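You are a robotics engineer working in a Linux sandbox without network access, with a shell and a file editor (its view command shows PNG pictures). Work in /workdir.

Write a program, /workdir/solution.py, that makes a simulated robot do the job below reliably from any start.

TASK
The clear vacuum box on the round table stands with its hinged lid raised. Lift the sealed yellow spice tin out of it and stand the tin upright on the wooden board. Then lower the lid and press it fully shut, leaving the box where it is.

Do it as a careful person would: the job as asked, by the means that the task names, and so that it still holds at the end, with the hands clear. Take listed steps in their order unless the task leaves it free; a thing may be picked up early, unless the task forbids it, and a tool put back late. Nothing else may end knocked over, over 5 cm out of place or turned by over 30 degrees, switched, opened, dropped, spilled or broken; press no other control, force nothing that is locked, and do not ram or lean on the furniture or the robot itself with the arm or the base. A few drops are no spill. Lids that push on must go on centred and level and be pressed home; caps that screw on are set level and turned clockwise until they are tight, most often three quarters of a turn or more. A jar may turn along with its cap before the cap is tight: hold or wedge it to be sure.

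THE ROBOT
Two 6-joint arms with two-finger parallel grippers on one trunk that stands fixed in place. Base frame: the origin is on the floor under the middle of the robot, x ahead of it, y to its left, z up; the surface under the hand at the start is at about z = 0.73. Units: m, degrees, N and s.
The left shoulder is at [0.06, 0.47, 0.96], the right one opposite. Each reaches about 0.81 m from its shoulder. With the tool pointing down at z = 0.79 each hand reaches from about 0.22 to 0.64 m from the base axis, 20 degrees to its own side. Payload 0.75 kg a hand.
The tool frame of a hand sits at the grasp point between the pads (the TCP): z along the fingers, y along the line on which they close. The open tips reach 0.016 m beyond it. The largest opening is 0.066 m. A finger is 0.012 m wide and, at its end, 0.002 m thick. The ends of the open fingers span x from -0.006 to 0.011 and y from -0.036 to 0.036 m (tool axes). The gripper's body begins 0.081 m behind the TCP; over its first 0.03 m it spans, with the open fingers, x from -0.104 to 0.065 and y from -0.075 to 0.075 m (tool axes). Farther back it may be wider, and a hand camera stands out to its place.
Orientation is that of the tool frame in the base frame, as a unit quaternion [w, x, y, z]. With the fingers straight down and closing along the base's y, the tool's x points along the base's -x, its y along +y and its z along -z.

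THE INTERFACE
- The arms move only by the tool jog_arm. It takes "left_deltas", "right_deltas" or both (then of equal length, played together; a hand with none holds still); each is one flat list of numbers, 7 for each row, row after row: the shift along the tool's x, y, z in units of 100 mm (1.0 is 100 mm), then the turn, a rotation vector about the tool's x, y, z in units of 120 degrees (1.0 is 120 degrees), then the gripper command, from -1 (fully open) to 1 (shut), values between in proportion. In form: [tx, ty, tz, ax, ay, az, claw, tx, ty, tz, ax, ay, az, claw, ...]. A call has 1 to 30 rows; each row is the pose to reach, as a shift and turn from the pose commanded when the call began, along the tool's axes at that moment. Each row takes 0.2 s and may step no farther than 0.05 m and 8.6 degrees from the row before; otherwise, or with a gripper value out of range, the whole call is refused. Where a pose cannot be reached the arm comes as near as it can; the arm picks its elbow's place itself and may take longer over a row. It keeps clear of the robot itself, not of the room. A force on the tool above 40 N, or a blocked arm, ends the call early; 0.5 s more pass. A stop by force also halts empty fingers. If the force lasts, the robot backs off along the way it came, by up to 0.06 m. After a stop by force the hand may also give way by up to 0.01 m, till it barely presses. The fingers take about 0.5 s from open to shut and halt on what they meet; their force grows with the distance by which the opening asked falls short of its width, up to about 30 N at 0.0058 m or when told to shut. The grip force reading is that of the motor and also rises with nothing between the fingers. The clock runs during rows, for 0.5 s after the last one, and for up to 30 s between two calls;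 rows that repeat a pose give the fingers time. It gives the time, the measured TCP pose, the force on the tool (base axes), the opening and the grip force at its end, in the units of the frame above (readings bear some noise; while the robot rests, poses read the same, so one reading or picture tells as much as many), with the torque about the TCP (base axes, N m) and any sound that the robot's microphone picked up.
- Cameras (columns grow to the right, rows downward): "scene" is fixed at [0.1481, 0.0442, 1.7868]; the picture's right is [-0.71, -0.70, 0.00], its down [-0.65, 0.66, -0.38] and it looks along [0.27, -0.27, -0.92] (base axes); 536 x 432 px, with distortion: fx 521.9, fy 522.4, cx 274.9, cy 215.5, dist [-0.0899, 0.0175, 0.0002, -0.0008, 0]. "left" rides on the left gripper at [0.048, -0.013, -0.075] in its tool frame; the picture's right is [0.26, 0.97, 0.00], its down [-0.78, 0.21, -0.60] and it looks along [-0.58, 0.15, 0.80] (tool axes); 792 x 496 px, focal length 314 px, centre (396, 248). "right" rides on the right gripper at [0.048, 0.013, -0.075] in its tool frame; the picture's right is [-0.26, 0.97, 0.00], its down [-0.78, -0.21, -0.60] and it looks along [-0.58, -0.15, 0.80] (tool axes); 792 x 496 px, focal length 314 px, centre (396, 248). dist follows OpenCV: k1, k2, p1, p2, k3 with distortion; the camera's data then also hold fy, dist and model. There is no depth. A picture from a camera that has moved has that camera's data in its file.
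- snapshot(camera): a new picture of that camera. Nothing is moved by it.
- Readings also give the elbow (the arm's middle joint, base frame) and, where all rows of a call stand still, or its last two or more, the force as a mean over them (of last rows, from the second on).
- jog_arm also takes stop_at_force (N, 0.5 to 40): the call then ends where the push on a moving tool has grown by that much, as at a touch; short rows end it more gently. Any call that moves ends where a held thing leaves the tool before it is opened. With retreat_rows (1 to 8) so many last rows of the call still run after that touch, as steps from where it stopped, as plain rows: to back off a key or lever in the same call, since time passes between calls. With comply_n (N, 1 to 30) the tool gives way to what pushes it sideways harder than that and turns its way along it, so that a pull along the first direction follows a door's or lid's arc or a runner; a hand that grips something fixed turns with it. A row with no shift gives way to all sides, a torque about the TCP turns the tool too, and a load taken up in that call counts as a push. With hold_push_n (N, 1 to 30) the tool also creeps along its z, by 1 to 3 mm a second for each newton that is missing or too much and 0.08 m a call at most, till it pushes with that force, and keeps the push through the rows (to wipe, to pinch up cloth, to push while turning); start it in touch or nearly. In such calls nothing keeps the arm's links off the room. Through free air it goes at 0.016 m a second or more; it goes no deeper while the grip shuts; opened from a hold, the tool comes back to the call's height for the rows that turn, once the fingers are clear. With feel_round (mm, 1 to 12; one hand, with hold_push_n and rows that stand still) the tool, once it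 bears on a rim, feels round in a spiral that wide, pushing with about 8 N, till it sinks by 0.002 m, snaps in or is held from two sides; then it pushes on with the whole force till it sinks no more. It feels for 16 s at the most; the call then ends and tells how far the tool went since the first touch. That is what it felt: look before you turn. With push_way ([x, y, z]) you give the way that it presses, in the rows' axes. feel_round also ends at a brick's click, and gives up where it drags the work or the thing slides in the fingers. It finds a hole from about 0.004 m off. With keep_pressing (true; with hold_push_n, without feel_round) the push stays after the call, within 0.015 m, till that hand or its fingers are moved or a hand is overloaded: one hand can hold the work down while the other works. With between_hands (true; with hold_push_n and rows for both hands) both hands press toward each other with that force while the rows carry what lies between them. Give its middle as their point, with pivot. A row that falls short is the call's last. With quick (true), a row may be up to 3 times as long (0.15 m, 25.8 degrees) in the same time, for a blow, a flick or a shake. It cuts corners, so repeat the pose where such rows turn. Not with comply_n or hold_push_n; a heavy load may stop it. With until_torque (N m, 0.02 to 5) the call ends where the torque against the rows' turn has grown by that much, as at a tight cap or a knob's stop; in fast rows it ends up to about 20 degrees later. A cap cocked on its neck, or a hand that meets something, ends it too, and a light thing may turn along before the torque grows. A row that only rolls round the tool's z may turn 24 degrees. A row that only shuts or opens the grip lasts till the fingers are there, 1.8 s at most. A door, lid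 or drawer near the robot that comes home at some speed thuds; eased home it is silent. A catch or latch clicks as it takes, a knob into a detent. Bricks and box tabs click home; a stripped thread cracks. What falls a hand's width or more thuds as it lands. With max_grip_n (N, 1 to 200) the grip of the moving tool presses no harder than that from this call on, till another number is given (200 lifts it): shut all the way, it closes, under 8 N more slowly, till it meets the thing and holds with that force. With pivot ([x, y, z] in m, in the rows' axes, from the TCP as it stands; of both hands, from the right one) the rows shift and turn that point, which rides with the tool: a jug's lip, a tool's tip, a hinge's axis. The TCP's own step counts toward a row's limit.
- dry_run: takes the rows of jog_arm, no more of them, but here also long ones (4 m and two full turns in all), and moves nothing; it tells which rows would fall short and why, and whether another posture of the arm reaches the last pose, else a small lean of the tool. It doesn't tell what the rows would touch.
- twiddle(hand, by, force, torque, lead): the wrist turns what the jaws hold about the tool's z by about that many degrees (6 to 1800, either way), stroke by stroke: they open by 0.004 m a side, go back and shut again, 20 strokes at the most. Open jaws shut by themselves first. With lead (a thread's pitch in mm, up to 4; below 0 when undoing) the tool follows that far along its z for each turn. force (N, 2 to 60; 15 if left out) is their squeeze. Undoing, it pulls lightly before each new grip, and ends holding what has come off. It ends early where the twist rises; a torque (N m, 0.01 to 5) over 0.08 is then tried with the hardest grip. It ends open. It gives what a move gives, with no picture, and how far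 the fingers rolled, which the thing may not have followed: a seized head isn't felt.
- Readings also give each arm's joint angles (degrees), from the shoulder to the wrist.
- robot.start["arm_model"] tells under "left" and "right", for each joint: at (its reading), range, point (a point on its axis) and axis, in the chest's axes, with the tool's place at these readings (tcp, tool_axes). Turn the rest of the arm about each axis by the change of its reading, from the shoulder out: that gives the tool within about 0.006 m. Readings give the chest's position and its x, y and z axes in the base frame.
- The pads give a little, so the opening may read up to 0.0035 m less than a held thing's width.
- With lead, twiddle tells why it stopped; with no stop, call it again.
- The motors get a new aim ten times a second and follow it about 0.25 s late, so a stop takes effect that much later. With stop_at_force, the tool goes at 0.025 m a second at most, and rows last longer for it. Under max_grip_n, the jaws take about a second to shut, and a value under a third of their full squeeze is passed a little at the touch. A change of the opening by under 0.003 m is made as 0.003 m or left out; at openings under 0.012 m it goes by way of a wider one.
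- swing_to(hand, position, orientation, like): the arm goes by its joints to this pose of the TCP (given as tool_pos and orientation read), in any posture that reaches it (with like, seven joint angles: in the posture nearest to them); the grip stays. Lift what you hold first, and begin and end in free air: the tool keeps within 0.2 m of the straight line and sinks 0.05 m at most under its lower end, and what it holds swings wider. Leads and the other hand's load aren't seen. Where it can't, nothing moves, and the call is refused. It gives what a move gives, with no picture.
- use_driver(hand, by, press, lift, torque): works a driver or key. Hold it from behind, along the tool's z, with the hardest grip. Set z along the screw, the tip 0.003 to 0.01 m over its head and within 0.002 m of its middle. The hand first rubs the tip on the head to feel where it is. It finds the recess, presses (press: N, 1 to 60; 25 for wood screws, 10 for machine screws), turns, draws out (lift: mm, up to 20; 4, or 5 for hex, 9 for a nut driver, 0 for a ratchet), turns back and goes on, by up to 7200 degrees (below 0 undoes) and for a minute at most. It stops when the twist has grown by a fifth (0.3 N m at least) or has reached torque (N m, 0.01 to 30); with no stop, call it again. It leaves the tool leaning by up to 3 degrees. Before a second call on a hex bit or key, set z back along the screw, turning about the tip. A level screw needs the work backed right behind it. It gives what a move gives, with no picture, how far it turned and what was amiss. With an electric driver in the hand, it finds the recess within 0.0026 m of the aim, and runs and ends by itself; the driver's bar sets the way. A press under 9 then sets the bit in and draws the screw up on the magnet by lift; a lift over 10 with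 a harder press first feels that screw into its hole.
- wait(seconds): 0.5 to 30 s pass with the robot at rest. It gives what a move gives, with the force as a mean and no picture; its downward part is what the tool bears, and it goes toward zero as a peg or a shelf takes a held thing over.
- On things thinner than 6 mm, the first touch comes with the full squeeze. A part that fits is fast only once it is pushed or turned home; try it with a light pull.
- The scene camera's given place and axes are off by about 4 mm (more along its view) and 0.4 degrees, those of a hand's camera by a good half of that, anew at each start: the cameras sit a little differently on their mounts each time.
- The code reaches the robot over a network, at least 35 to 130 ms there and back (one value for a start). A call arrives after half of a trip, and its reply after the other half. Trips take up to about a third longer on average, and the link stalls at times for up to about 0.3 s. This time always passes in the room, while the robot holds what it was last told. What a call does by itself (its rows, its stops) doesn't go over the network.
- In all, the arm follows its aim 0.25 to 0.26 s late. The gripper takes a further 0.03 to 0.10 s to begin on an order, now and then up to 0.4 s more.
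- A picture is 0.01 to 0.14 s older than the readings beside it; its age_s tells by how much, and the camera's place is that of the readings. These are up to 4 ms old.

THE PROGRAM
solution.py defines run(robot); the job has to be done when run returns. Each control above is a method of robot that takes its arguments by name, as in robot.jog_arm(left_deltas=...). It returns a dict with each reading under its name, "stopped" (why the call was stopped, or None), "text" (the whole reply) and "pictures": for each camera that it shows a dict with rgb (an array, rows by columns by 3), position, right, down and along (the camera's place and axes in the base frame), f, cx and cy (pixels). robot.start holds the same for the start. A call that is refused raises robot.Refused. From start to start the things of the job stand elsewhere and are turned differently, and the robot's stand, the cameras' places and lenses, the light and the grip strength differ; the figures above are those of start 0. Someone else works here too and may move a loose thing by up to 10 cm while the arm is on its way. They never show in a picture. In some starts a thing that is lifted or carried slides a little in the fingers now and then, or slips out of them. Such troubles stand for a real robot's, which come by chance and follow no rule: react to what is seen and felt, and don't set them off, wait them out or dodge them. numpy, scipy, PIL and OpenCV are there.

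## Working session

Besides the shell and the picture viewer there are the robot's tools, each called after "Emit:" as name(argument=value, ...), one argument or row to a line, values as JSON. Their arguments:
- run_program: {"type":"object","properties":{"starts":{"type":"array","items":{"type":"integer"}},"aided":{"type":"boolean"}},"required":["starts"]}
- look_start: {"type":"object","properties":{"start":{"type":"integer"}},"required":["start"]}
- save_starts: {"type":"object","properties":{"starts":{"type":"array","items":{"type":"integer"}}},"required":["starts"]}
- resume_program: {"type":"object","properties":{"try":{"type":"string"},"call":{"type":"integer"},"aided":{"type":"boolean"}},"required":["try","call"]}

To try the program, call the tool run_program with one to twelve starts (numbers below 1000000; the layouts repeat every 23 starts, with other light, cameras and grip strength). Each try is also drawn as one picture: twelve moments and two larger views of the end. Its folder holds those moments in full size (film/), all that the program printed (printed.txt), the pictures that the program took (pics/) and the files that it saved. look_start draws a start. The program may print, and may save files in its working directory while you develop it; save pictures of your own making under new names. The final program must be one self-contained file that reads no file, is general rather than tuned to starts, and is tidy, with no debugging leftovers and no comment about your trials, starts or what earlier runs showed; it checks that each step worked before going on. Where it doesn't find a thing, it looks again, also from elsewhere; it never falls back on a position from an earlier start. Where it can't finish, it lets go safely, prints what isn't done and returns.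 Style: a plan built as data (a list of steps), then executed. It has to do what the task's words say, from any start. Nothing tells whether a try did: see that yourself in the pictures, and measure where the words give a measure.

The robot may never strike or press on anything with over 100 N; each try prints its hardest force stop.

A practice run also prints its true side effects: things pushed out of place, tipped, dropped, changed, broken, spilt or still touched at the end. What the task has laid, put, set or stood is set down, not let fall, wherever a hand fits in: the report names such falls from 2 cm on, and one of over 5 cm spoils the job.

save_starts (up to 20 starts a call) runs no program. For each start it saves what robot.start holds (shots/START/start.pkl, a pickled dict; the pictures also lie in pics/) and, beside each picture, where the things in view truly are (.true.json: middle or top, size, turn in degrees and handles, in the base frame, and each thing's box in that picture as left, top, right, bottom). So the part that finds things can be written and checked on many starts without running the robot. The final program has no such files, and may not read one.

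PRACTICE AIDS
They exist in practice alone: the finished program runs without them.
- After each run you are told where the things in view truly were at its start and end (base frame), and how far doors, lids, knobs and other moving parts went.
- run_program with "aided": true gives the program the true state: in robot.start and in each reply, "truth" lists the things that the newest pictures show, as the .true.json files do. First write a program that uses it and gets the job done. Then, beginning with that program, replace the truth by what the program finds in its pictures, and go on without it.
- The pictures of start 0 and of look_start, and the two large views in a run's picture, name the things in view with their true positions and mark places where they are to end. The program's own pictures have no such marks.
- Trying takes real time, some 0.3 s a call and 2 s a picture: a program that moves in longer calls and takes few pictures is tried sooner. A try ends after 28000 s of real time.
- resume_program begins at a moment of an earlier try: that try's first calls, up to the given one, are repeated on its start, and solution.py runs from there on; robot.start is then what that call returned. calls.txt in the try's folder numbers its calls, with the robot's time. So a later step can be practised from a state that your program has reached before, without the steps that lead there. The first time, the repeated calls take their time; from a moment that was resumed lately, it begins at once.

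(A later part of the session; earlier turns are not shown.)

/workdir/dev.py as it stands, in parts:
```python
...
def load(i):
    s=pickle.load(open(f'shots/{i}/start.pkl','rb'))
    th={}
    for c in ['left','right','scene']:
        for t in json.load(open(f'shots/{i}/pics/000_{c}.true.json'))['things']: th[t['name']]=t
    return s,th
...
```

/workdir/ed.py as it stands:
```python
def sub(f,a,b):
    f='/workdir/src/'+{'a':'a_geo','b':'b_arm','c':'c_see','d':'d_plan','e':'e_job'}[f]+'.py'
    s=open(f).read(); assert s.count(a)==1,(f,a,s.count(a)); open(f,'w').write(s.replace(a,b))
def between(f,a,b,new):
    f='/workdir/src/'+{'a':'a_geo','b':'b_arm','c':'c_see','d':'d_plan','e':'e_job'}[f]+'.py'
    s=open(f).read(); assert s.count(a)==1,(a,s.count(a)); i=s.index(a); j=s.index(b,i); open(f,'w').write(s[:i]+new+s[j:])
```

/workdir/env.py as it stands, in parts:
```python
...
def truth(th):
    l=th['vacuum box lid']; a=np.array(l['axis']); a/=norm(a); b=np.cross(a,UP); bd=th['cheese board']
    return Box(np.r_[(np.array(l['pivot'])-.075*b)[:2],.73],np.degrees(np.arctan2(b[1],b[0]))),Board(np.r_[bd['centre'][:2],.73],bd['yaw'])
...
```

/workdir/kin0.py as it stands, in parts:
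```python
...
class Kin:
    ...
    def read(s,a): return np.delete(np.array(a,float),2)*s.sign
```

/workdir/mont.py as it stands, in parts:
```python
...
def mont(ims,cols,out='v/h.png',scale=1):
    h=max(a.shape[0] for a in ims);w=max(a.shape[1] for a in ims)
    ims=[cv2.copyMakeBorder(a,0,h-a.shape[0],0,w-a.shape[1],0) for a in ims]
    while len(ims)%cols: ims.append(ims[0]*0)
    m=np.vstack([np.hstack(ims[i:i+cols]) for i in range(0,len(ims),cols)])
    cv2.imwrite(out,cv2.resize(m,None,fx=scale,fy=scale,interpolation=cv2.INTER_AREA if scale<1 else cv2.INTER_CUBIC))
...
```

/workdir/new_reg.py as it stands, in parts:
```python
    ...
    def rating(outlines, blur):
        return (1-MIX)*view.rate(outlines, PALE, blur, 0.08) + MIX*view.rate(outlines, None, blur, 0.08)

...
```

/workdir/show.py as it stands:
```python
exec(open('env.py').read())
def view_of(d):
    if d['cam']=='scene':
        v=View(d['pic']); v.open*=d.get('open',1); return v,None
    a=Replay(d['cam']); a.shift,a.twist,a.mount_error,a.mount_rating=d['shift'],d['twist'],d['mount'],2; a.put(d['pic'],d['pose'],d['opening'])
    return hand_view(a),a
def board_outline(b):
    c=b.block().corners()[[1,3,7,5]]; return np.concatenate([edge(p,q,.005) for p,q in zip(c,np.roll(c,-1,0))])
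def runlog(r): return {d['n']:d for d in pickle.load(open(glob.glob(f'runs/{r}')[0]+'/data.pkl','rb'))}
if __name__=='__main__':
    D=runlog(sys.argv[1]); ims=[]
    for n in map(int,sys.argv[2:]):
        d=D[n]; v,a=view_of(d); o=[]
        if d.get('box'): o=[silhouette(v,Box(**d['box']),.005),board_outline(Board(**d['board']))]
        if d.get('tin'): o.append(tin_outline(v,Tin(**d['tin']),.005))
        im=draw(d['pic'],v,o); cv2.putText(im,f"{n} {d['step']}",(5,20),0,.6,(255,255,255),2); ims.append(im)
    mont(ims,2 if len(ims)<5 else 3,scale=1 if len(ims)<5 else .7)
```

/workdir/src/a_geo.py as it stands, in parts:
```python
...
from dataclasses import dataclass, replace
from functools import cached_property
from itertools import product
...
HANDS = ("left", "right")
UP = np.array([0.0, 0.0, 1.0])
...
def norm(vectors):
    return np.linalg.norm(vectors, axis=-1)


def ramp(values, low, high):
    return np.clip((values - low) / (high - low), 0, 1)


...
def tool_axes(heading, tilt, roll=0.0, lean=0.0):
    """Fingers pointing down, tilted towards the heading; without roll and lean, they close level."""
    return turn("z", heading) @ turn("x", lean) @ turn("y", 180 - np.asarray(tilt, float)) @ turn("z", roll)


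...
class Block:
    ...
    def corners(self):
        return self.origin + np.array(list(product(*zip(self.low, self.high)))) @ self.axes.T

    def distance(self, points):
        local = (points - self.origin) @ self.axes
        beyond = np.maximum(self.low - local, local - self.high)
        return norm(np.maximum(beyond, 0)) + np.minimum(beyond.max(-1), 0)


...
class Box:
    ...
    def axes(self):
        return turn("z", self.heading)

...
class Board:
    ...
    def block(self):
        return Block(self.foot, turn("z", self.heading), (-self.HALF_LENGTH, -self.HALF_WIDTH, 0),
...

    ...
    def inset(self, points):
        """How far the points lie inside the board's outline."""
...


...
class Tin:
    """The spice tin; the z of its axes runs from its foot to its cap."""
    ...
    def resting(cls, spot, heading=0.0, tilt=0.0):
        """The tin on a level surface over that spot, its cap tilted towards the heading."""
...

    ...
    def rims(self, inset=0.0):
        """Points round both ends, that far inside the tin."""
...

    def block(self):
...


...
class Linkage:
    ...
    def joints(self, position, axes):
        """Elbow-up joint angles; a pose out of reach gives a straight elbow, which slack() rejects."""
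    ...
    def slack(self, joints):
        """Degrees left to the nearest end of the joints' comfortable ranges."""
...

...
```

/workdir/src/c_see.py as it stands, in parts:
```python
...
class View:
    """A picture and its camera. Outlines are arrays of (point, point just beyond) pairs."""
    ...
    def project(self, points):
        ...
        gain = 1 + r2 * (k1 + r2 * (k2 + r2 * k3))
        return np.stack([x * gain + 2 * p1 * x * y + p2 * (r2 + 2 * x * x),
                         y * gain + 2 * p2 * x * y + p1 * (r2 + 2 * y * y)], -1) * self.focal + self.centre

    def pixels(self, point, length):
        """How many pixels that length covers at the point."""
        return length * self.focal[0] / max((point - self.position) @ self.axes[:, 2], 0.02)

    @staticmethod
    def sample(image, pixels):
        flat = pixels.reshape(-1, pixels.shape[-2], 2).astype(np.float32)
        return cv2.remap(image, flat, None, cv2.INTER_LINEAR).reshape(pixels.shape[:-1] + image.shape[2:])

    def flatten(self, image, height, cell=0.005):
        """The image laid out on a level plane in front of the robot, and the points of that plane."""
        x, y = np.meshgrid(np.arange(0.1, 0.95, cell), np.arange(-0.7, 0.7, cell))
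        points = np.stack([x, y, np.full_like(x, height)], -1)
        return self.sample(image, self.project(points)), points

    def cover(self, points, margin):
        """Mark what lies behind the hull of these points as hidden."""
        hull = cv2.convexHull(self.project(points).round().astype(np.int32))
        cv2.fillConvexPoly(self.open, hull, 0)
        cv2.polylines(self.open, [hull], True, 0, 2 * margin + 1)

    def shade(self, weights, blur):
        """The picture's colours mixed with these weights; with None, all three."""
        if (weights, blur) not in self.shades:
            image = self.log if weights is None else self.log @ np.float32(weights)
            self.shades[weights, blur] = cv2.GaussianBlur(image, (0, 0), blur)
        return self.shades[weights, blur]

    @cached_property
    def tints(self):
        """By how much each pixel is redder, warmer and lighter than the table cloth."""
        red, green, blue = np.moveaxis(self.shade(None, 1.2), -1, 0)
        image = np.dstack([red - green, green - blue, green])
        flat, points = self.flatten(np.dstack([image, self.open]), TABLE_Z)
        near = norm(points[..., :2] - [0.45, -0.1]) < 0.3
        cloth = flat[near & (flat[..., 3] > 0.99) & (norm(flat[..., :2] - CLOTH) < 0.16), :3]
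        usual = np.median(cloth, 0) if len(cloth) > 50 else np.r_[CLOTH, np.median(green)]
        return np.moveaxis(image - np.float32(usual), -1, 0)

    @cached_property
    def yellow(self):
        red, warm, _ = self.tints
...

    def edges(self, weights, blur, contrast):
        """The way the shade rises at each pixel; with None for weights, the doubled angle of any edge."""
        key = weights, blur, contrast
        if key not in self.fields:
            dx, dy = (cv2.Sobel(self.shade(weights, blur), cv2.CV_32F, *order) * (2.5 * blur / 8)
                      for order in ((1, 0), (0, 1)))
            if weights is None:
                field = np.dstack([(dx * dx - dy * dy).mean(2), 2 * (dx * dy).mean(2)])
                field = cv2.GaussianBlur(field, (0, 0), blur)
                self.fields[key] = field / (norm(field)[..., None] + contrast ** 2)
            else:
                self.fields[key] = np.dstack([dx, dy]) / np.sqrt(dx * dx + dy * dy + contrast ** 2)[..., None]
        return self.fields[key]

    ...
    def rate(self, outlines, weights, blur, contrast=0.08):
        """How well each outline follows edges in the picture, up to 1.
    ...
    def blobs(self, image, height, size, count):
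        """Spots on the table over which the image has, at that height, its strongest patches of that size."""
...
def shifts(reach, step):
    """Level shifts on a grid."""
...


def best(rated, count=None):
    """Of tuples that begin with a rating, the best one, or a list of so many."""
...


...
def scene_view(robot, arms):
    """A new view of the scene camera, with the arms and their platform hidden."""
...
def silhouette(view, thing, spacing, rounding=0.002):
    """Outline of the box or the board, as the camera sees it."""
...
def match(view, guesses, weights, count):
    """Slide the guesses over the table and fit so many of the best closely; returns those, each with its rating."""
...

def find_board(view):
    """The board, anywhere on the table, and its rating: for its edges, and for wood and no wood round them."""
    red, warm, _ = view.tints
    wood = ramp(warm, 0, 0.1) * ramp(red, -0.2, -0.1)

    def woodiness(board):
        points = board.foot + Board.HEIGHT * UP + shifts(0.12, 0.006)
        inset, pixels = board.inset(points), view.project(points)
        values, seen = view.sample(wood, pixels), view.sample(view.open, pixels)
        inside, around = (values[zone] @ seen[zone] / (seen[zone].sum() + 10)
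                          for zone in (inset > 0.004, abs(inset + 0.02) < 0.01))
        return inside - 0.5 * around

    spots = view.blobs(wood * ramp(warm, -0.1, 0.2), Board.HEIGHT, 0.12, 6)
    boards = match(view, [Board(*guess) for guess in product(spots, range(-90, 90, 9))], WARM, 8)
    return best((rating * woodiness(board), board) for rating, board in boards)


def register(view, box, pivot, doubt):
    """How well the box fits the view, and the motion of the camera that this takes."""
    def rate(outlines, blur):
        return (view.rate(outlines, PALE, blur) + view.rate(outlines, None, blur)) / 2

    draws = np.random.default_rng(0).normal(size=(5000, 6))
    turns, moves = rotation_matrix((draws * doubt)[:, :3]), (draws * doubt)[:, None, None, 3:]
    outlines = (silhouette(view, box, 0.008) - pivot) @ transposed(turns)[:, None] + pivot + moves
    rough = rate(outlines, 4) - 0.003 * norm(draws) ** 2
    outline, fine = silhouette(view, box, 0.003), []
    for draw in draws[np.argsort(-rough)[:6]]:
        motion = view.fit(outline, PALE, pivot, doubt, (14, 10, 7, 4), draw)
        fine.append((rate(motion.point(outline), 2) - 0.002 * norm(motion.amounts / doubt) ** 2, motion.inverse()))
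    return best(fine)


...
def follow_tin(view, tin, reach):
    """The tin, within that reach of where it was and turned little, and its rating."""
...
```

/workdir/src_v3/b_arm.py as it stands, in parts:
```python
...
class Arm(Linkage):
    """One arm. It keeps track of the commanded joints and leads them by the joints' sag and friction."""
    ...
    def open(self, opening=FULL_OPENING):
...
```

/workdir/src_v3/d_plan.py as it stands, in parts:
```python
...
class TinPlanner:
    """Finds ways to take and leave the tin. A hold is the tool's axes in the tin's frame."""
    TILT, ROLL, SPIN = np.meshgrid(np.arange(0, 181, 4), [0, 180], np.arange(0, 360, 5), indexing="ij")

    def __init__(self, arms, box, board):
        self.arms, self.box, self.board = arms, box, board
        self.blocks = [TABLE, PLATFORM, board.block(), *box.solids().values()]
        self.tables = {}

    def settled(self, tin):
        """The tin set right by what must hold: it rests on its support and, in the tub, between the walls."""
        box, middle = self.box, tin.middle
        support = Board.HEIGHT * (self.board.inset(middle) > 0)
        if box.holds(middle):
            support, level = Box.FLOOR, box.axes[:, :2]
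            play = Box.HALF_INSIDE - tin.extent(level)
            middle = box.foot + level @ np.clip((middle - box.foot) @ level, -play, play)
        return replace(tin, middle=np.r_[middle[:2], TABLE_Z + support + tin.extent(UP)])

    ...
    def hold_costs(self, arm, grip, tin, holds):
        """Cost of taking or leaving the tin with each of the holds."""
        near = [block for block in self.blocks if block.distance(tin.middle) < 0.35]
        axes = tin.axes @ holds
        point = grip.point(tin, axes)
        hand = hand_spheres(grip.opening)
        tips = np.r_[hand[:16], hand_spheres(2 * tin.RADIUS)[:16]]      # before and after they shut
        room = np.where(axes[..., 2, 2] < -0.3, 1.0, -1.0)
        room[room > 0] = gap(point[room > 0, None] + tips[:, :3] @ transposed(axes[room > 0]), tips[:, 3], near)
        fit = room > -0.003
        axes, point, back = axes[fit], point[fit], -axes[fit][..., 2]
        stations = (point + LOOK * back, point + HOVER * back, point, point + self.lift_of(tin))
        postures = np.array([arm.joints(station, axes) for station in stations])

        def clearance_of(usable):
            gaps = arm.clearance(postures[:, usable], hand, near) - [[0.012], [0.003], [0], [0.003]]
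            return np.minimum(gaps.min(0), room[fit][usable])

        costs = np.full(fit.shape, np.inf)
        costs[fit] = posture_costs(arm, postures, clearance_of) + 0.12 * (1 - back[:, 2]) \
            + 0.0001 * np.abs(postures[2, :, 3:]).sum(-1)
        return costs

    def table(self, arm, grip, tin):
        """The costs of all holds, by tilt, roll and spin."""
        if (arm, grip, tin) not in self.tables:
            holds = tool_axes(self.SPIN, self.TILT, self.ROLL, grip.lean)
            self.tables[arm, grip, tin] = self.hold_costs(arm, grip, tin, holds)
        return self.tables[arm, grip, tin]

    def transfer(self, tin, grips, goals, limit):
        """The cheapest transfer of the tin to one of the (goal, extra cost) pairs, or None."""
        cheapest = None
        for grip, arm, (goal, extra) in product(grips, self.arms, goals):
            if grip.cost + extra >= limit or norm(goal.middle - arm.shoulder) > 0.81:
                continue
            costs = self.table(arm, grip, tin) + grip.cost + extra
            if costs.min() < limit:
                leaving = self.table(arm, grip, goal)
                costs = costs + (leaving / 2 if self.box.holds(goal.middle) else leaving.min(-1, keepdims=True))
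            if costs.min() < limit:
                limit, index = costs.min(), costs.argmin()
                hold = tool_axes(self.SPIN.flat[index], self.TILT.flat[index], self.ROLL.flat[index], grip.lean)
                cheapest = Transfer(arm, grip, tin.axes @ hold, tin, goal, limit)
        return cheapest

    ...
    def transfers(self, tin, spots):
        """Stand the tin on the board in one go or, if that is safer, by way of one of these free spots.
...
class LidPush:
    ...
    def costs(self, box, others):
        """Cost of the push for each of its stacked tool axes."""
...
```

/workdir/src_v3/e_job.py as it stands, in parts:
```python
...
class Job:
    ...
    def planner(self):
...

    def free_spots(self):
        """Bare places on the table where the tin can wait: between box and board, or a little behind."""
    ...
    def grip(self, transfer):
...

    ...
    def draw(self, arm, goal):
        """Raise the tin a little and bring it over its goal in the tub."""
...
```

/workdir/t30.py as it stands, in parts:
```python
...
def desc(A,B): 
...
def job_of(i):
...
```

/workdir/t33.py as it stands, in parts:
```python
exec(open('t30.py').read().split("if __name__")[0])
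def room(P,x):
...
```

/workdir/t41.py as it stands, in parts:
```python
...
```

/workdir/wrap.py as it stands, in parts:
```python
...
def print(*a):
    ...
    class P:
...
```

```bash
cd /workdir && python3 t41.py | cut -d'|' -f1 | sort -k5 -n | sed 's/board //; s/seen //; s/err //; s/other//' | paste - - 
```

```text
34 0.09 0.04 [288. 379.] 52.9  0.09 	15 0.08 0.08 [287. 626.] 84.4  0.08 
17 0.12 0.09 [  5. -62.] -81.0  0.04 	130 0.14 0.10 [265. 659.] -7.3  0.20 
157 0.17 0.12 [ 150. -524.] 29.2  0.17 	152 0.06 0.14 [464. 629.] 3.9  0.06 
10 0.38 0.19 [-16.  -0.] 0.2  0.14 	151 0.14 0.20 [311. 262.] 19.0  0.14 
101 0.19 0.21 [431. 521.] -35.3  0.19 	37 0.30 0.21 [ 2. -4.] -0.7  0.06 
103 0.26 0.24 [388. 504.] -80.2  0.26 	25 0.23 0.24 [396. 572.] -25.7  0.23 
3 0.23 0.24 [-6. -6.] -9.3  0.15 	120 0.36 0.25 [ 6. -2.] 0.0  0.08 
142 0.38 0.25 [  1. -13.] 1.0  0.07 	21 0.44 0.25 [ 3. -9.] 0.5  0.20 
121 0.39 0.26 [3. 2.] 1.7  0.27 	24 0.39 0.27 [-8.  1.] -0.3  0.13 
117 0.32 0.28 [-52. -24.] 7.5  0.10 	134 0.47 0.28 [17.  2.] 0.7  0.30 
140 0.37 0.29 [ 2. -1.] -0.5  0.27 	36 0.50 0.30 [ -8. -13.] 4.6  0.20 
4 0.47 0.31 [ 7. -5.] -0.7  0.08 	136 0.47 0.32 [ 9. -3.] -0.1  0.22 
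156 0.44 0.32 [-0.  2.] 1.3  0.31 	14 0.31 0.33 [-11.  -3.] -0.8  0.13 
144 0.54 0.33 [  7. -13.] -0.7  0.15 	5 0.32 0.33 [-28.  -6.] 0.3  0.04 
141 0.37 0.34 [ 489. -588.] 47.5  0.37 	2 0.49 0.35 [-50. -16.] 6.5  0.02 
39 0.39 0.35 [-6. -4.] 0.1  0.17 	29 0.54 0.37 [ 9. -5.] -0.5  0.17 
119 0.43 0.38 [2. 6.] -2.3  0.04 	11 0.47 0.39 [-5. -4.] 0.9  0.16 
115 0.67 0.39 [2. 2.] -0.4  0.05 	18 0.52 0.39 [7. 4.] 4.4  0.05 
147 0.58 0.41 [-5.  3.] -0.9  0.13 	122 0.48 0.42 [-7. -4.] 1.1  0.05 
126 0.38 0.43 [ -3. -14.] 0.7  0.22 	153 0.57 0.45 [ 4. 10.] -0.6  0.11 
35 0.57 0.45 [-8. -7.] -3.3  0.28 	105 0.61 0.47 [-8. -2.] 3.2  0.10 
32 0.65 0.47 [-3. -5.] -0.5  0.08 	118 0.53 0.48 [-2. -2.] -3.1  0.23 
113 0.76 0.50 [-6.  5.] -0.0  0.26 	33 0.60 0.50 [-2.  4.] 0.7  0.03 
9 0.60 0.50 [-5. -5.] 1.7  0.16 	23 0.54 0.51 [-1. -2.] 0.6  0.25 
106 0.53 0.52 [3. 4.] 2.2  0.11 	28 0.62 0.52 [ 6. -4.] -0.4  0.15 
128 0.45 0.54 [4. 0.] -0.2  0.23 	26 0.60 0.54 [12.  1.] -2.5  0.23 
30 0.52 0.54 [-6. -7.] -6.3  0.07 	133 0.68 0.56 [-4. 10.] -0.0  0.04 
107 0.76 0.57 [2. 1.] -0.4  0.06 	111 0.57 0.57 [-1. 11.] 0.3  0.10 
148 0.72 0.58 [-7. -9.] 1.0  0.06 	104 0.50 0.60 [6. 8.] 0.2  0.11 
143 0.72 0.60 [ 5. -1.] 0.6  0.11 	139 0.59 0.61 [5. 2.] 0.5  0.19 
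27 0.55 0.61 [7. 9.] 1.4  0.19 	110 0.67 0.65 [5. 1.] -0.3  0.03 
124 0.58 0.65 [ 6. -9.] -0.8  0.08 	154 0.69 0.66 [6. 6.] -0.4  0.11 
12 0.48 0.69 [-5. -2.] 0.2  0.09 	114 0.79 0.70 [15. -5.] -0.6  0.16 
132 0.66 0.70 [-1.  0.] -0.4  0.15 	150 0.62 0.71 [1. 7.] -3.2  0.13 
145 0.57 0.72 [ -2. -15.] -4.3  0.17 	38 0.71 0.72 [-1. -1.] 0.7  0.14 
22 0.78 0.73 [ 8. 12.] 0.3  0.20 	127 0.49 0.75 [ 0. -0.] -3.7  0.14 
137 0.72 0.76 [9. 0.] -0.4  0.25 	0 0.66 0.77 [-2.  0.] 0.6  0.19 
129 0.54 0.80 [ 3. 18.] -0.1  0.19 	138 0.80 0.87 [5. 4.] 0.5  0.13 
13 0.72 0.91 [12. -0.] 0.5  0.07 	155 0.85 0.92 [-6.  0.] -0.7  0.40 
125 0.79 0.94 [ -2. -13.] 1.7  0.06 	7 0.60 0.94 [ 8. -6.] -0.5  0.05 
149 0.62 0.98 [-7. -6.] 0.6  0.29 	102 0.48 0.99 [ 3. -3.] 0.6  0.07 
16 0.69 0.99 [-1. -8.] 1.1  0.20 	19 0.57 0.99 [-2. 12.] 0.6  0.07 
1 0.64 1.00 [ 3. -2.] 0.1  0.05 	100 0.66 1.00 [-9.  5.] 0.3  0.43 
108 0.55 1.00 [3. 2.] -1.0  0.28 	109 0.74 1.00 [5. 7.] -0.2  0.22 
112 0.59 1.00 [8. 7.] 0.6  0.25 	116 0.68 1.00 [-1.  5.] 0.2  0.15 
123 0.68 1.00 [-9. 13.] 0.3  0.17 	131 0.55 1.00 [1. 0.] -0.8  0.27 
135 0.79 1.00 [-1.  1.] 0.2  0.28 	146 0.53 1.00 [5. 4.] -0.1  0.14 
158 0.65 1.00 [ 5. 10.] 0.5  0.35 	159 0.71 1.00 [10.  6.] 0.0  0.29 
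20 0.70 1.00 [ 2. 10.] 0.3  0.33 	31 0.75 1.00 [-6.  1.] -0.8  0.16 
6 0.69 1.00 [3. 1.] -0.2  0.09 	8 0.60 1.00 [ 4. -0.] 0.2  0.13 
```

```bash
cd /workdir && python3 - <<'E'
from ed import *
sub('c','np.arange(0.1, 0.95, cell), np.arange(-0.7, 0.7, cell)','np.arange(0.1, 0.8, cell), np.arange(-0.6, 0.6, cell)')
E
cat > t42.py <<'E'
exec(open('show.py').read().split("if __name__")[0])
for r in sorted(glob.glob('runs/01[1-9]*/data.pkl')):
    r=r.split('/')[1]; D=runlog(r); th={}; k=0
    for n,d in D.items():
        for t in d['truth'] or []: th[t['name']]=t
        if d['cam']!='scene' or 'cheese board' not in th: continue
        k+=1
        if k>5 and n!=max(D): continue
        v,_=view_of(d); b=th['cheese board']; T=Board(np.r_[b['centre'][:2],.73],b['yaw'])
        seen=v.sample(v.open,v.project(silhouette(v,T,.005)[:,0])).mean()
        ra,f=find_board(v); e=(f.foot-T.foot)[:2]*1000
        tin=np.array(th['spice tin']['centre']); on=T.inset(tin)>0
        s=''
        if d['step'].startswith('carry'):
            rt,t=follow_tin(v,Tin(tin+[.006,-.006,0],np.eye(3)),.02); s=f'tin {rt:.2f} {((t.middle-tin)*1000).round()}'
        print(r,n,d['step'][:6],'ON' if on else '  ',f'{ra:.2f} seen {seen:.2f} {e.round()}',s,flush=True)
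E
python3 t42.py > o42.txt; grep -v carry o42.txt | sort -k4,4 -k5n | awk '{print}' | grep -v ' ON ' | sort -k4n | head -12; echo; grep -v carry o42.txt | grep ' ON ' | sort -k5n | head -15; echo; grep carry o42.txt
```

```text
012_start5 18 survey    0.41 seen 1.00 [-5.  6.] 
012_start5 8 survey    0.41 seen 1.00 [-5.  6.] 
017_start102 14 survey    0.42 seen 1.00 [ 2. -3.] 
012_start18 1 survey    0.43 seen 1.00 [6. 2.] 
012_start5 9 survey    0.43 seen 1.00 [-5.  6.] 
017_start102 2 survey    0.43 seen 1.00 [ 2. -3.] 
012_start5 10 survey    0.44 seen 1.00 [-5.  5.] 
012_start5 7 survey    0.44 seen 1.00 [-5.  6.] 
017_start102 1 survey    0.44 seen 1.00 [ 4. -3.] 
017_start102 15 survey    0.44 seen 1.00 [ 3. -3.] 
012_start19 1 survey    0.52 seen 1.00 [-1. 13.] 
013_start5 1 survey    0.53 seen 0.86 [ 5. 10.] 

013_start5 30 survey ON 0.32 seen 0.86 [ 5. 10.] 
014_start3 16 survey ON 0.39 seen 0.73 [ 3. -1.] 
013_start14 13 survey ON 0.41 seen 1.00 [-104.   42.] 
013_start14 12 survey ON 0.43 seen 1.00 [-104.   40.] 
013_start7 22 survey ON 0.43 seen 0.94 [ 8. -6.] 
013_start11 12 survey ON 0.44 seen 1.00 [-4. -4.] 
014_start14 21 survey ON 0.44 seen 1.00 [-102.   39.] 
013_start14 18 survey ON 0.45 seen 1.00 [-103.   40.] 
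014_start8 13 survey ON 0.45 seen 1.00 [ 3. -0.] 
014_start17 12 survey ON 0.48 seen 1.00 [ 0. -0.] 
015_start20 30 survey ON 0.49 seen 1.00 [ 2. 11.] 
015_start20 33 survey ON 0.49 seen 1.00 [ 3. 10.] 
015_start1 47 survey ON 0.51 seen 1.00 [ 2. -2.] 
015_start21 40 survey ON 0.51 seen 1.00 [ 4. -8.] 
017_start100 22 survey ON 0.51 seen 1.00 [-9.  5.] 

013_start10 25 carry  ON 0.44 seen 0.24 [-9. -9.] tin 0.51 [-16. -38.   9.]
013_start11 6 carry  ON 0.35 seen 0.25 [ -5. -13.] tin 0.07 [ -4. -28.   8.]
013_start14 6 carry  ON 0.11 seen 0.04 [311. 655.] tin -0.00 [ 24. -26.   8.]
013_start5 24 carry  ON 0.32 seen 0.25 [-6.  5.] tin 0.00 [-14. -26.  -8.]
013_start7 16 carry  ON 0.19 seen 0.18 [-19.  48.] tin 0.00 [-14. -26.  -8.]
013_start8 39 carry     0.61 seen 0.79 [ 4. -1.] tin 0.03 [ 22. -26.  -4.]
013_start8 41 carry  ON 0.54 seen 0.42 [ 4. -3.] tin 0.07 [ 26. -26.   0.]
013_start8 42 carry     0.57 seen 0.76 [ 4. -1.] tin 0.00 [ -4. -26.  -8.]
013_start8 44 carry  ON 0.48 seen 0.46 [ 4. -0.] tin 0.27 [ 26. -26.  -8.]
013_start8 59 carry  ON 0.57 seen 0.44 [ 4. -2.] tin 0.36 [ 26. -26.   4.]
014_start10 11 carry  ON 0.40 seen 0.26 [-10.  -9.] tin 0.25 [ 22. -26.  -4.]
014_start12 8 carry  ON 0.44 seen 0.32 [4. 2.] tin 0.17 [ 6. -0.  4.]
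014_start14 15 carry  ON 0.10 seen 0.04 [368. 626.] tin 0.01 [ 24. -26.   8.]
014_start17 6 carry  ON 0.04 seen 0.06 [186. 650.] tin 0.00 [-14. -26.  -8.]
014_start3 7 carry  ON 0.14 seen 0.06 [331. 538.] tin 0.01 [-14. -22.  -8.]
014_start3 8 carry  ON 0.17 seen 0.00 [399. 538.] tin 0.00 [-14. -26.  -8.]
014_start3 10 carry  ON 0.15 seen 0.08 [409. 537.] tin -0.00 [-10. -20.   4.]
014_start8 7 carry  ON 0.29 seen 0.39 [-45.  24.] tin 0.27 [ 26. -26.  -8.]
015_start1 41 carry  ON 0.68 seen 0.54 [ 1. -1.] tin 0.35 [26. -2. -9.]
015_start13 17 carry  ON 0.43 seen 0.31 [12. -1.] tin 0.03 [ 26. -26.   8.]
015_start20 26 carry  ON 0.58 seen 0.74 [2. 1.] tin 0.23 [ 6. -2. -4.]
015_start21 33 carry  ON 0.58 seen 0.58 [ 3. -1.] tin 0.48 [-1.  0.  8.]
017_start100 16 carry  ON 0.29 seen 0.20 [-9.  4.] tin 0.00 [-14. -26.  -8.]
017_start102 21 carry  ON 0.17 seen 0.29 [ 6. -6.] tin 0.14 [27.  2. -9.]
```

```bash
cd /workdir && cat > t43.py <<'E'
exec(open('show.py').read().split("if __name__")[0])
ims=[]
for a in sys.argv[1:]:
    r,n=a.split(':'); d=runlog(r)[int(n)]; v,_=view_of(d); ra,b=find_board(v); print(ra,b)
    red,warm,light=v.tints
    g=lambda x,s:{'rgb':cv2.cvtColor(np.clip(128+s*x,0,255).astype('uint8'),cv2.COLOR_GRAY2BGR)}
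    for p in (d['pic'],g(warm,400),g(red,400)): ims.append(draw(p,v,[silhouette(v,b,.008)],3,(b.foot,480)))
mont(ims,3)
E
python3 t43.py 014_start14:21 013_start5:30
```

```text
0.4404969931216181 Board(foot=array([ 0.2059, -0.2469,  0.73  ]), heading=np.float64(-19.569428852571377))
0.3172903848808551 Board(foot=array([ 0.3005, -0.1927,  0.73  ]), heading=np.float64(26.581381091373064))
```

View /workdir/v/h.png

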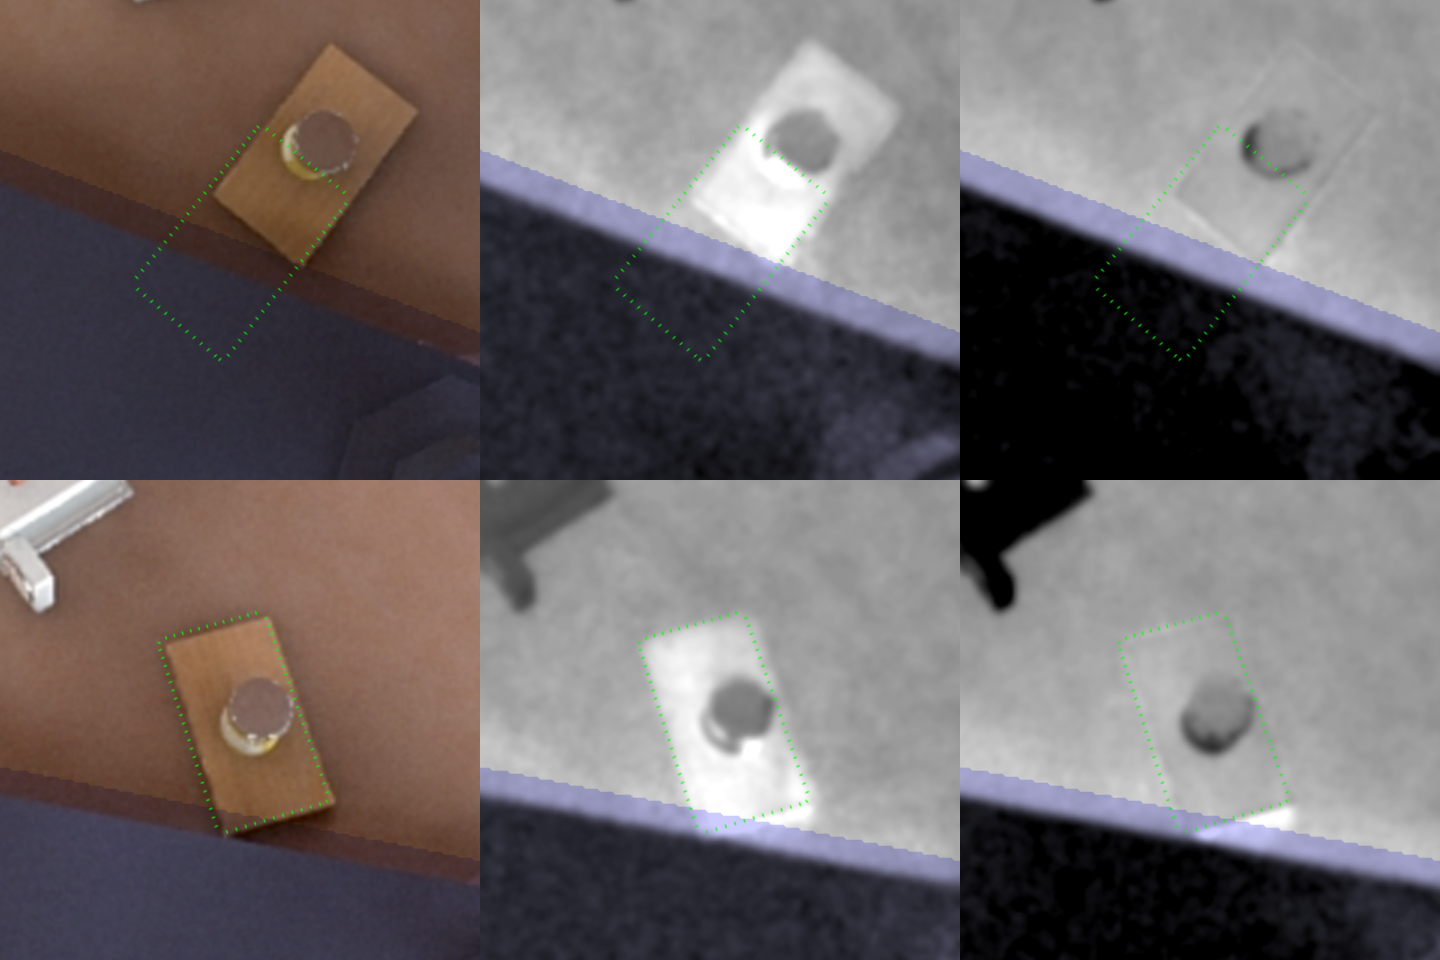

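```bash
cd /workdir && cat > p3.py <<'E'
from ed import *
between('c','def find_board(view):','def register(','''def rate_board(view, board):
    """How much the view shows of the board's edges, and of its wood with no wood round it."""
    points = board.foot + Board.HEIGHT * UP + shifts(0.12, 0.006)
    inset, pixels = board.inset(points), view.project(points)
    wood, seen = view.sample(view.wood, pixels), view.sample(view.open, pixels)
    inside, around = (wood[zone] @ seen[zone] / (seen[zone].sum() + 10)
                      for zone in (inset > 0.004, abs(inset + 0.02) < 0.01))
    edges = view.rate(silhouette(view, board, 0.008), WARM, round(view.pixels(board.foot, 0.004), 1))
    return edges * (inside - 0.5 * around) * np.sqrt(seen[inset > 0].mean())


def find_board(view):
    """The board, anywhere on the table, and its rating."""
    spots = view.blobs(view.wood * ramp(view.tints[1], -0.1, 0.2), Board.HEIGHT, 0.12, 4)
    guesses = [Board(*guess) for guess in product(spots, range(-90, 90, 9))]
    return best((rate_board(view, board), board) for _, board in match(view, guesses, WARM, 12))


''')
sub('c','''    def edges(self, weights''','''    @cached_property
    def wood(self):
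        red, warm, _ = self.tints
        return ramp(warm, 0, 0.1) * ramp(red, -0.2, -0.1)

    def edges(self, weights''')
E
python3 p3.py
cat > t44.py <<'E'
exec(open('show.py').read().split("if __name__")[0])
class R(FakeRobot):
    def snapshot(s,camera): return s.start
if not os.path.exists('boards.pkl'):
  C=[]
  for i in list(range(40))+list(range(100,160)):
    s,th=load(i); r=R(s); v=scene_view(r,[Arm(r,h) for h in HANDS]); C.append((str(i),s['pictures']['scene'],v.open>.5,truth(th)[1].__dict__,None))
  for r in sorted(glob.glob('runs/01[1-9]*/data.pkl')):
    r=r.split('/')[1]; D=runlog(r); th={}; k=0
    for n,d in D.items():
        for t in d['truth'] or []: th[t['name']]=t
        if d['cam']!='scene' or 'cheese board' not in th: continue
        k+=1
        if k>3 and n!=max(D): continue
        b=th['cheese board']; C.append((f'{r}:{n}',d['pic'],d.get('open',True),dict(foot=np.r_[b['centre'][:2],.73],heading=b['yaw']),np.array(th['spice tin']['centre'])))
  pickle.dump(C,open('boards.pkl','wb'))
C=pickle.load(open('boards.pkl','rb'))
for WARM in eval(sys.argv[1]):
  rows=[]
  for name,pic,op,b,tin in C:
    v=View(pic); v.open*=op; T=Board(**b)
    if tin is not None: v.cover(Tin(tin,np.eye(3)).rims(),3)
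    seen=v.sample(v.open,v.project(silhouette(v,T,.005)[:,0])).mean()
    ra,f=find_board(v); e=norm(f.foot-T.foot)*1000
    v.open=v.open.copy(); v.cover(T.block().corners(),4); rows.append((ra,seen,e,find_board(v)[0]))
  a=np.array(rows); g=a[:,1]>.7; w=a[:,2]>25
  print(WARM,len(a),'well seen: lowest',np.sort(a[g,0])[:6].round(2),'wrong',(w&g).sum(),'err',a[g&~w,2].mean().round(2),'| wrong top',np.sort(a[w,0])[-5:].round(2),'| other top',np.sort(a[:,3])[-5:].round(2),flush=True)
E
python3 t44.py "[(0,2,-2),(0,3,-3),(1,2,-2),(0,3,-2)]"
```

```text
(0, 2, -2) 188 well seen: lowest [0.44 0.45 0.45 0.45 0.46 0.46] wrong 0 err 7.67 | wrong top [0.25 0.25 0.27 0.27 0.36] | other top [0.26 0.26 0.27 0.27 0.29]
(0, 3, -3) 188 well seen: lowest [0.49 0.49 0.51 0.51 0.52 0.52] wrong 0 err 7.81 | wrong top [0.27 0.28 0.3  0.3  0.4 ] | other top [0.29 0.29 0.3  0.3  0.3 ]
(1, 2, -2) 188 well seen: lowest [0.57 0.57 0.58 0.6  0.62 0.62] wrong 0 err 6.83 | wrong top [0.23 0.23 0.26 0.28 0.28] | other top [0.26 0.27 0.27 0.28 0.28]
Still running in the background as job /tmp/bash_jobs.1000/aede442573f6 (pid 6510).
```

```bash
cd /workdir; cat /tmp/bash_jobs.1000/aede442573f6/stdout; cat /tmp/bash_jobs.1000/aede442573f6/rc; grep -n "WARM" src/*.py
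```

```text
(0, 2, -2) 188 well seen: lowest [0.44 0.45 0.45 0.45 0.46 0.46] wrong 0 err 7.67 | wrong top [0.25 0.25 0.27 0.27 0.36] | other top [0.26 0.26 0.27 0.27 0.29]
(0, 3, -3) 188 well seen: lowest [0.49 0.49 0.51 0.51 0.52 0.52] wrong 0 err 7.81 | wrong top [0.27 0.28 0.3  0.3  0.4 ] | other top [0.29 0.29 0.3  0.3  0.3 ]
(1, 2, -2) 188 well seen: lowest [0.57 0.57 0.58 0.6  0.62 0.62] wrong 0 err 6.83 | wrong top [0.23 0.23 0.26 0.28 0.28] | other top [0.26 0.27 0.27 0.28 0.28]
(0, 3, -2) 188 well seen: lowest [0.57 0.57 0.58 0.6  0.62 0.62] wrong 0 err 6.85 | wrong top [0.22 0.23 0.24 0.26 0.27] | other top [0.24 0.24 0.24 0.24 0.25]
0
src/c_see.py:8:WARM = (0, 2, -2)                           # the board,
src/c_see.py:309:    edges = view.rate(silhouette(view, board, 0.008), WARM, round(view.pixels(board.foot, 0.004), 1))
src/c_see.py:317:    return best((rate_board(view, board), board) for _, board in match(view, guesses, WARM, 12))
```

```bash
cd /workdir && sed -i 's/^WARM = (0, 2, -2) /WARM = (0, 3, -2) /' src/c_see.py && cat > t45.py <<'E'
exec(open('t33.py').read().split("if __name__")[0].replace('''exec(open('t30.py').read().split("''','''#'''),globals()) if 0 else None
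exec(open('t30.py').read().split("if __name__")[0])
import cProfile,pstats
j=job_of(19); B=j.box
tin=Tin.resting(B.foot+B.axes@[-.01,.014,.006],B.heading+70,90); P=j.planner(); sp=j.free_spots()
pr=cProfile.Profile(); pr.enable()
try: print(P.transfers(tin,sp)[0].cost)
except Trouble as e: print(e)
pr.disable(); print(len(P.tables)); pstats.Stats(pr).sort_stats('cumtime').print_stats(14)
E
python3 t45.py | cut -c1-150
```

```text
1.9265500304880216
232
         257637 function calls in 27.756 seconds

   Ordered by: cumulative time
   List reduced from 105 to 14 due to restriction <14>

   ncalls  tottime  percall  cumtime  percall filename:lineno(function)
        1    0.000    0.000   27.756   27.756 <string>:156(transfers)
       54    0.009    0.000   27.751    0.514 <string>:128(transfer)
     1054    0.004    0.000   27.727    0.026 <string>:121(table)
      232    0.274    0.001   27.444    0.118 <string>:98(hold_costs)
      464    0.223    0.000   26.148    0.056 <string>:210(gap)
     8988    7.398    0.001   25.365    0.003 <string>:82(distance)
    29712   17.985    0.001   17.985    0.001 {method 'reduce' of 'numpy.ufunc' objects}
      232    0.025    0.000   13.610    0.059 <string>:12(posture_costs)
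      232    0.019    0.000   13.460    0.058 <string>:112(clearance_of)
      232    0.200    0.001   13.440    0.058 <string>:282(clearance)
     9220    0.005    0.000   12.454    0.001 {method 'max' of 'numpy.ndarray' objects}
    10872    0.013    0.000    5.586    0.001 <string>:53(norm)
```

```bash
cd /workdir && cat > p4.py <<'E'
from ed import *
sub('a','''        local = (points - self.origin) @ self.axes
        beyond = np.maximum(self.low - local, local - self.high)
        return norm(np.maximum(beyond, 0)) + np.minimum(beyond.max(-1), 0)
''','''        middle, half = np.add(self.high, self.low) / 2 + self.origin @ self.axes, np.subtract(self.high, self.low) / 2
        beyond = np.abs(self.axes.T @ points.reshape(-1, 3).T - middle[:, None]) - half[:, None]
        distances = np.linalg.norm(np.maximum(beyond, 0), axis=0) + np.minimum(beyond.max(0), 0)
        return distances.reshape(points.shape[:-1])
''')
sub('d','''        room = np.where(axes[..., 2, 2] < -0.3, 1.0, -1.0)
''','''        room = np.where((axes[..., 2, 2] < -0.3) & (arm.slack(arm.joints(point, axes)) > 0), 1.0, -1.0)
''')
sub('d','''            holds = tool_axes(self.SPIN, self.TILT, self.ROLL, grip.lean)
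            self.tables[arm, grip, tin] = self.hold_costs(arm, grip, tin, holds)''','''            self.tables[arm, grip, tin] = self.hold_costs(arm, grip, tin, self.holds(grip.lean))''')
sub('d','''    TILT, ROLL, SPIN = np.meshgrid(np.arange(0, 181, 4), [0, 180], np.arange(0, 360, 5), indexing="ij")

''','''
''')
sub('d','''    def settled(self, tin):''','''    @staticmethod
    @cache
    def holds(lean):
        """All holds with that lean, by tilt, roll and spin."""
        tilt, roll, spin = np.meshgrid(np.arange(0, 181, 4), [0, 180], np.arange(0, 360, 5), indexing="ij")
        return tool_axes(spin, tilt, roll, lean)

    def settled(self, tin):''')
sub('d','''        """The costs of all holds, by tilt, roll and spin."""''','''        """The costs of all holds."""''')
sub('d','''                limit, index = costs.min(), costs.argmin()
                hold = tool_axes(self.SPIN.flat[index], self.TILT.flat[index], self.ROLL.flat[index], grip.lean)
''','''                limit, hold = costs.min(), self.holds(grip.lean).reshape(-1, 3, 3)[costs.argmin()]
''')
sub('a','from functools import cached_property','from functools import cache, cached_property')
E
python3 p4.py; python3 t45.py | cut -c1-150
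```

```text
1.9265500304880274
232
         276842 function calls in 3.958 seconds

   Ordered by: cumulative time
   List reduced from 122 to 14 due to restriction <14>

   ncalls  tottime  percall  cumtime  percall filename:lineno(function)
        1    0.000    0.000    3.958    3.958 <string>:160(transfers)
       54    0.007    0.000    3.954    0.073 <string>:133(transfer)
     1054    0.002    0.000    3.935    0.004 <string>:127(table)
      232    0.120    0.001    3.927    0.017 <string>:104(hold_costs)
      464    0.131    0.000    2.699    0.006 <string>:211(gap)
      232    0.013    0.000    2.538    0.011 <string>:12(posture_costs)
      232    0.011    0.000    2.489    0.011 <string>:118(clearance_of)
      232    0.198    0.001    2.477    0.011 <string>:283(clearance)
     8988    1.492    0.000    2.314    0.000 <string>:82(distance)
    30176    0.752    0.000    0.752    0.000 {method 'reduce' of 'numpy.ufunc' objects}
     1160    0.277    0.000    0.516    0.000 <string>:261(joints)
     9156    0.004    0.000    0.390    0.000 {method 'min' of 'numpy.ndarray' objects}
```

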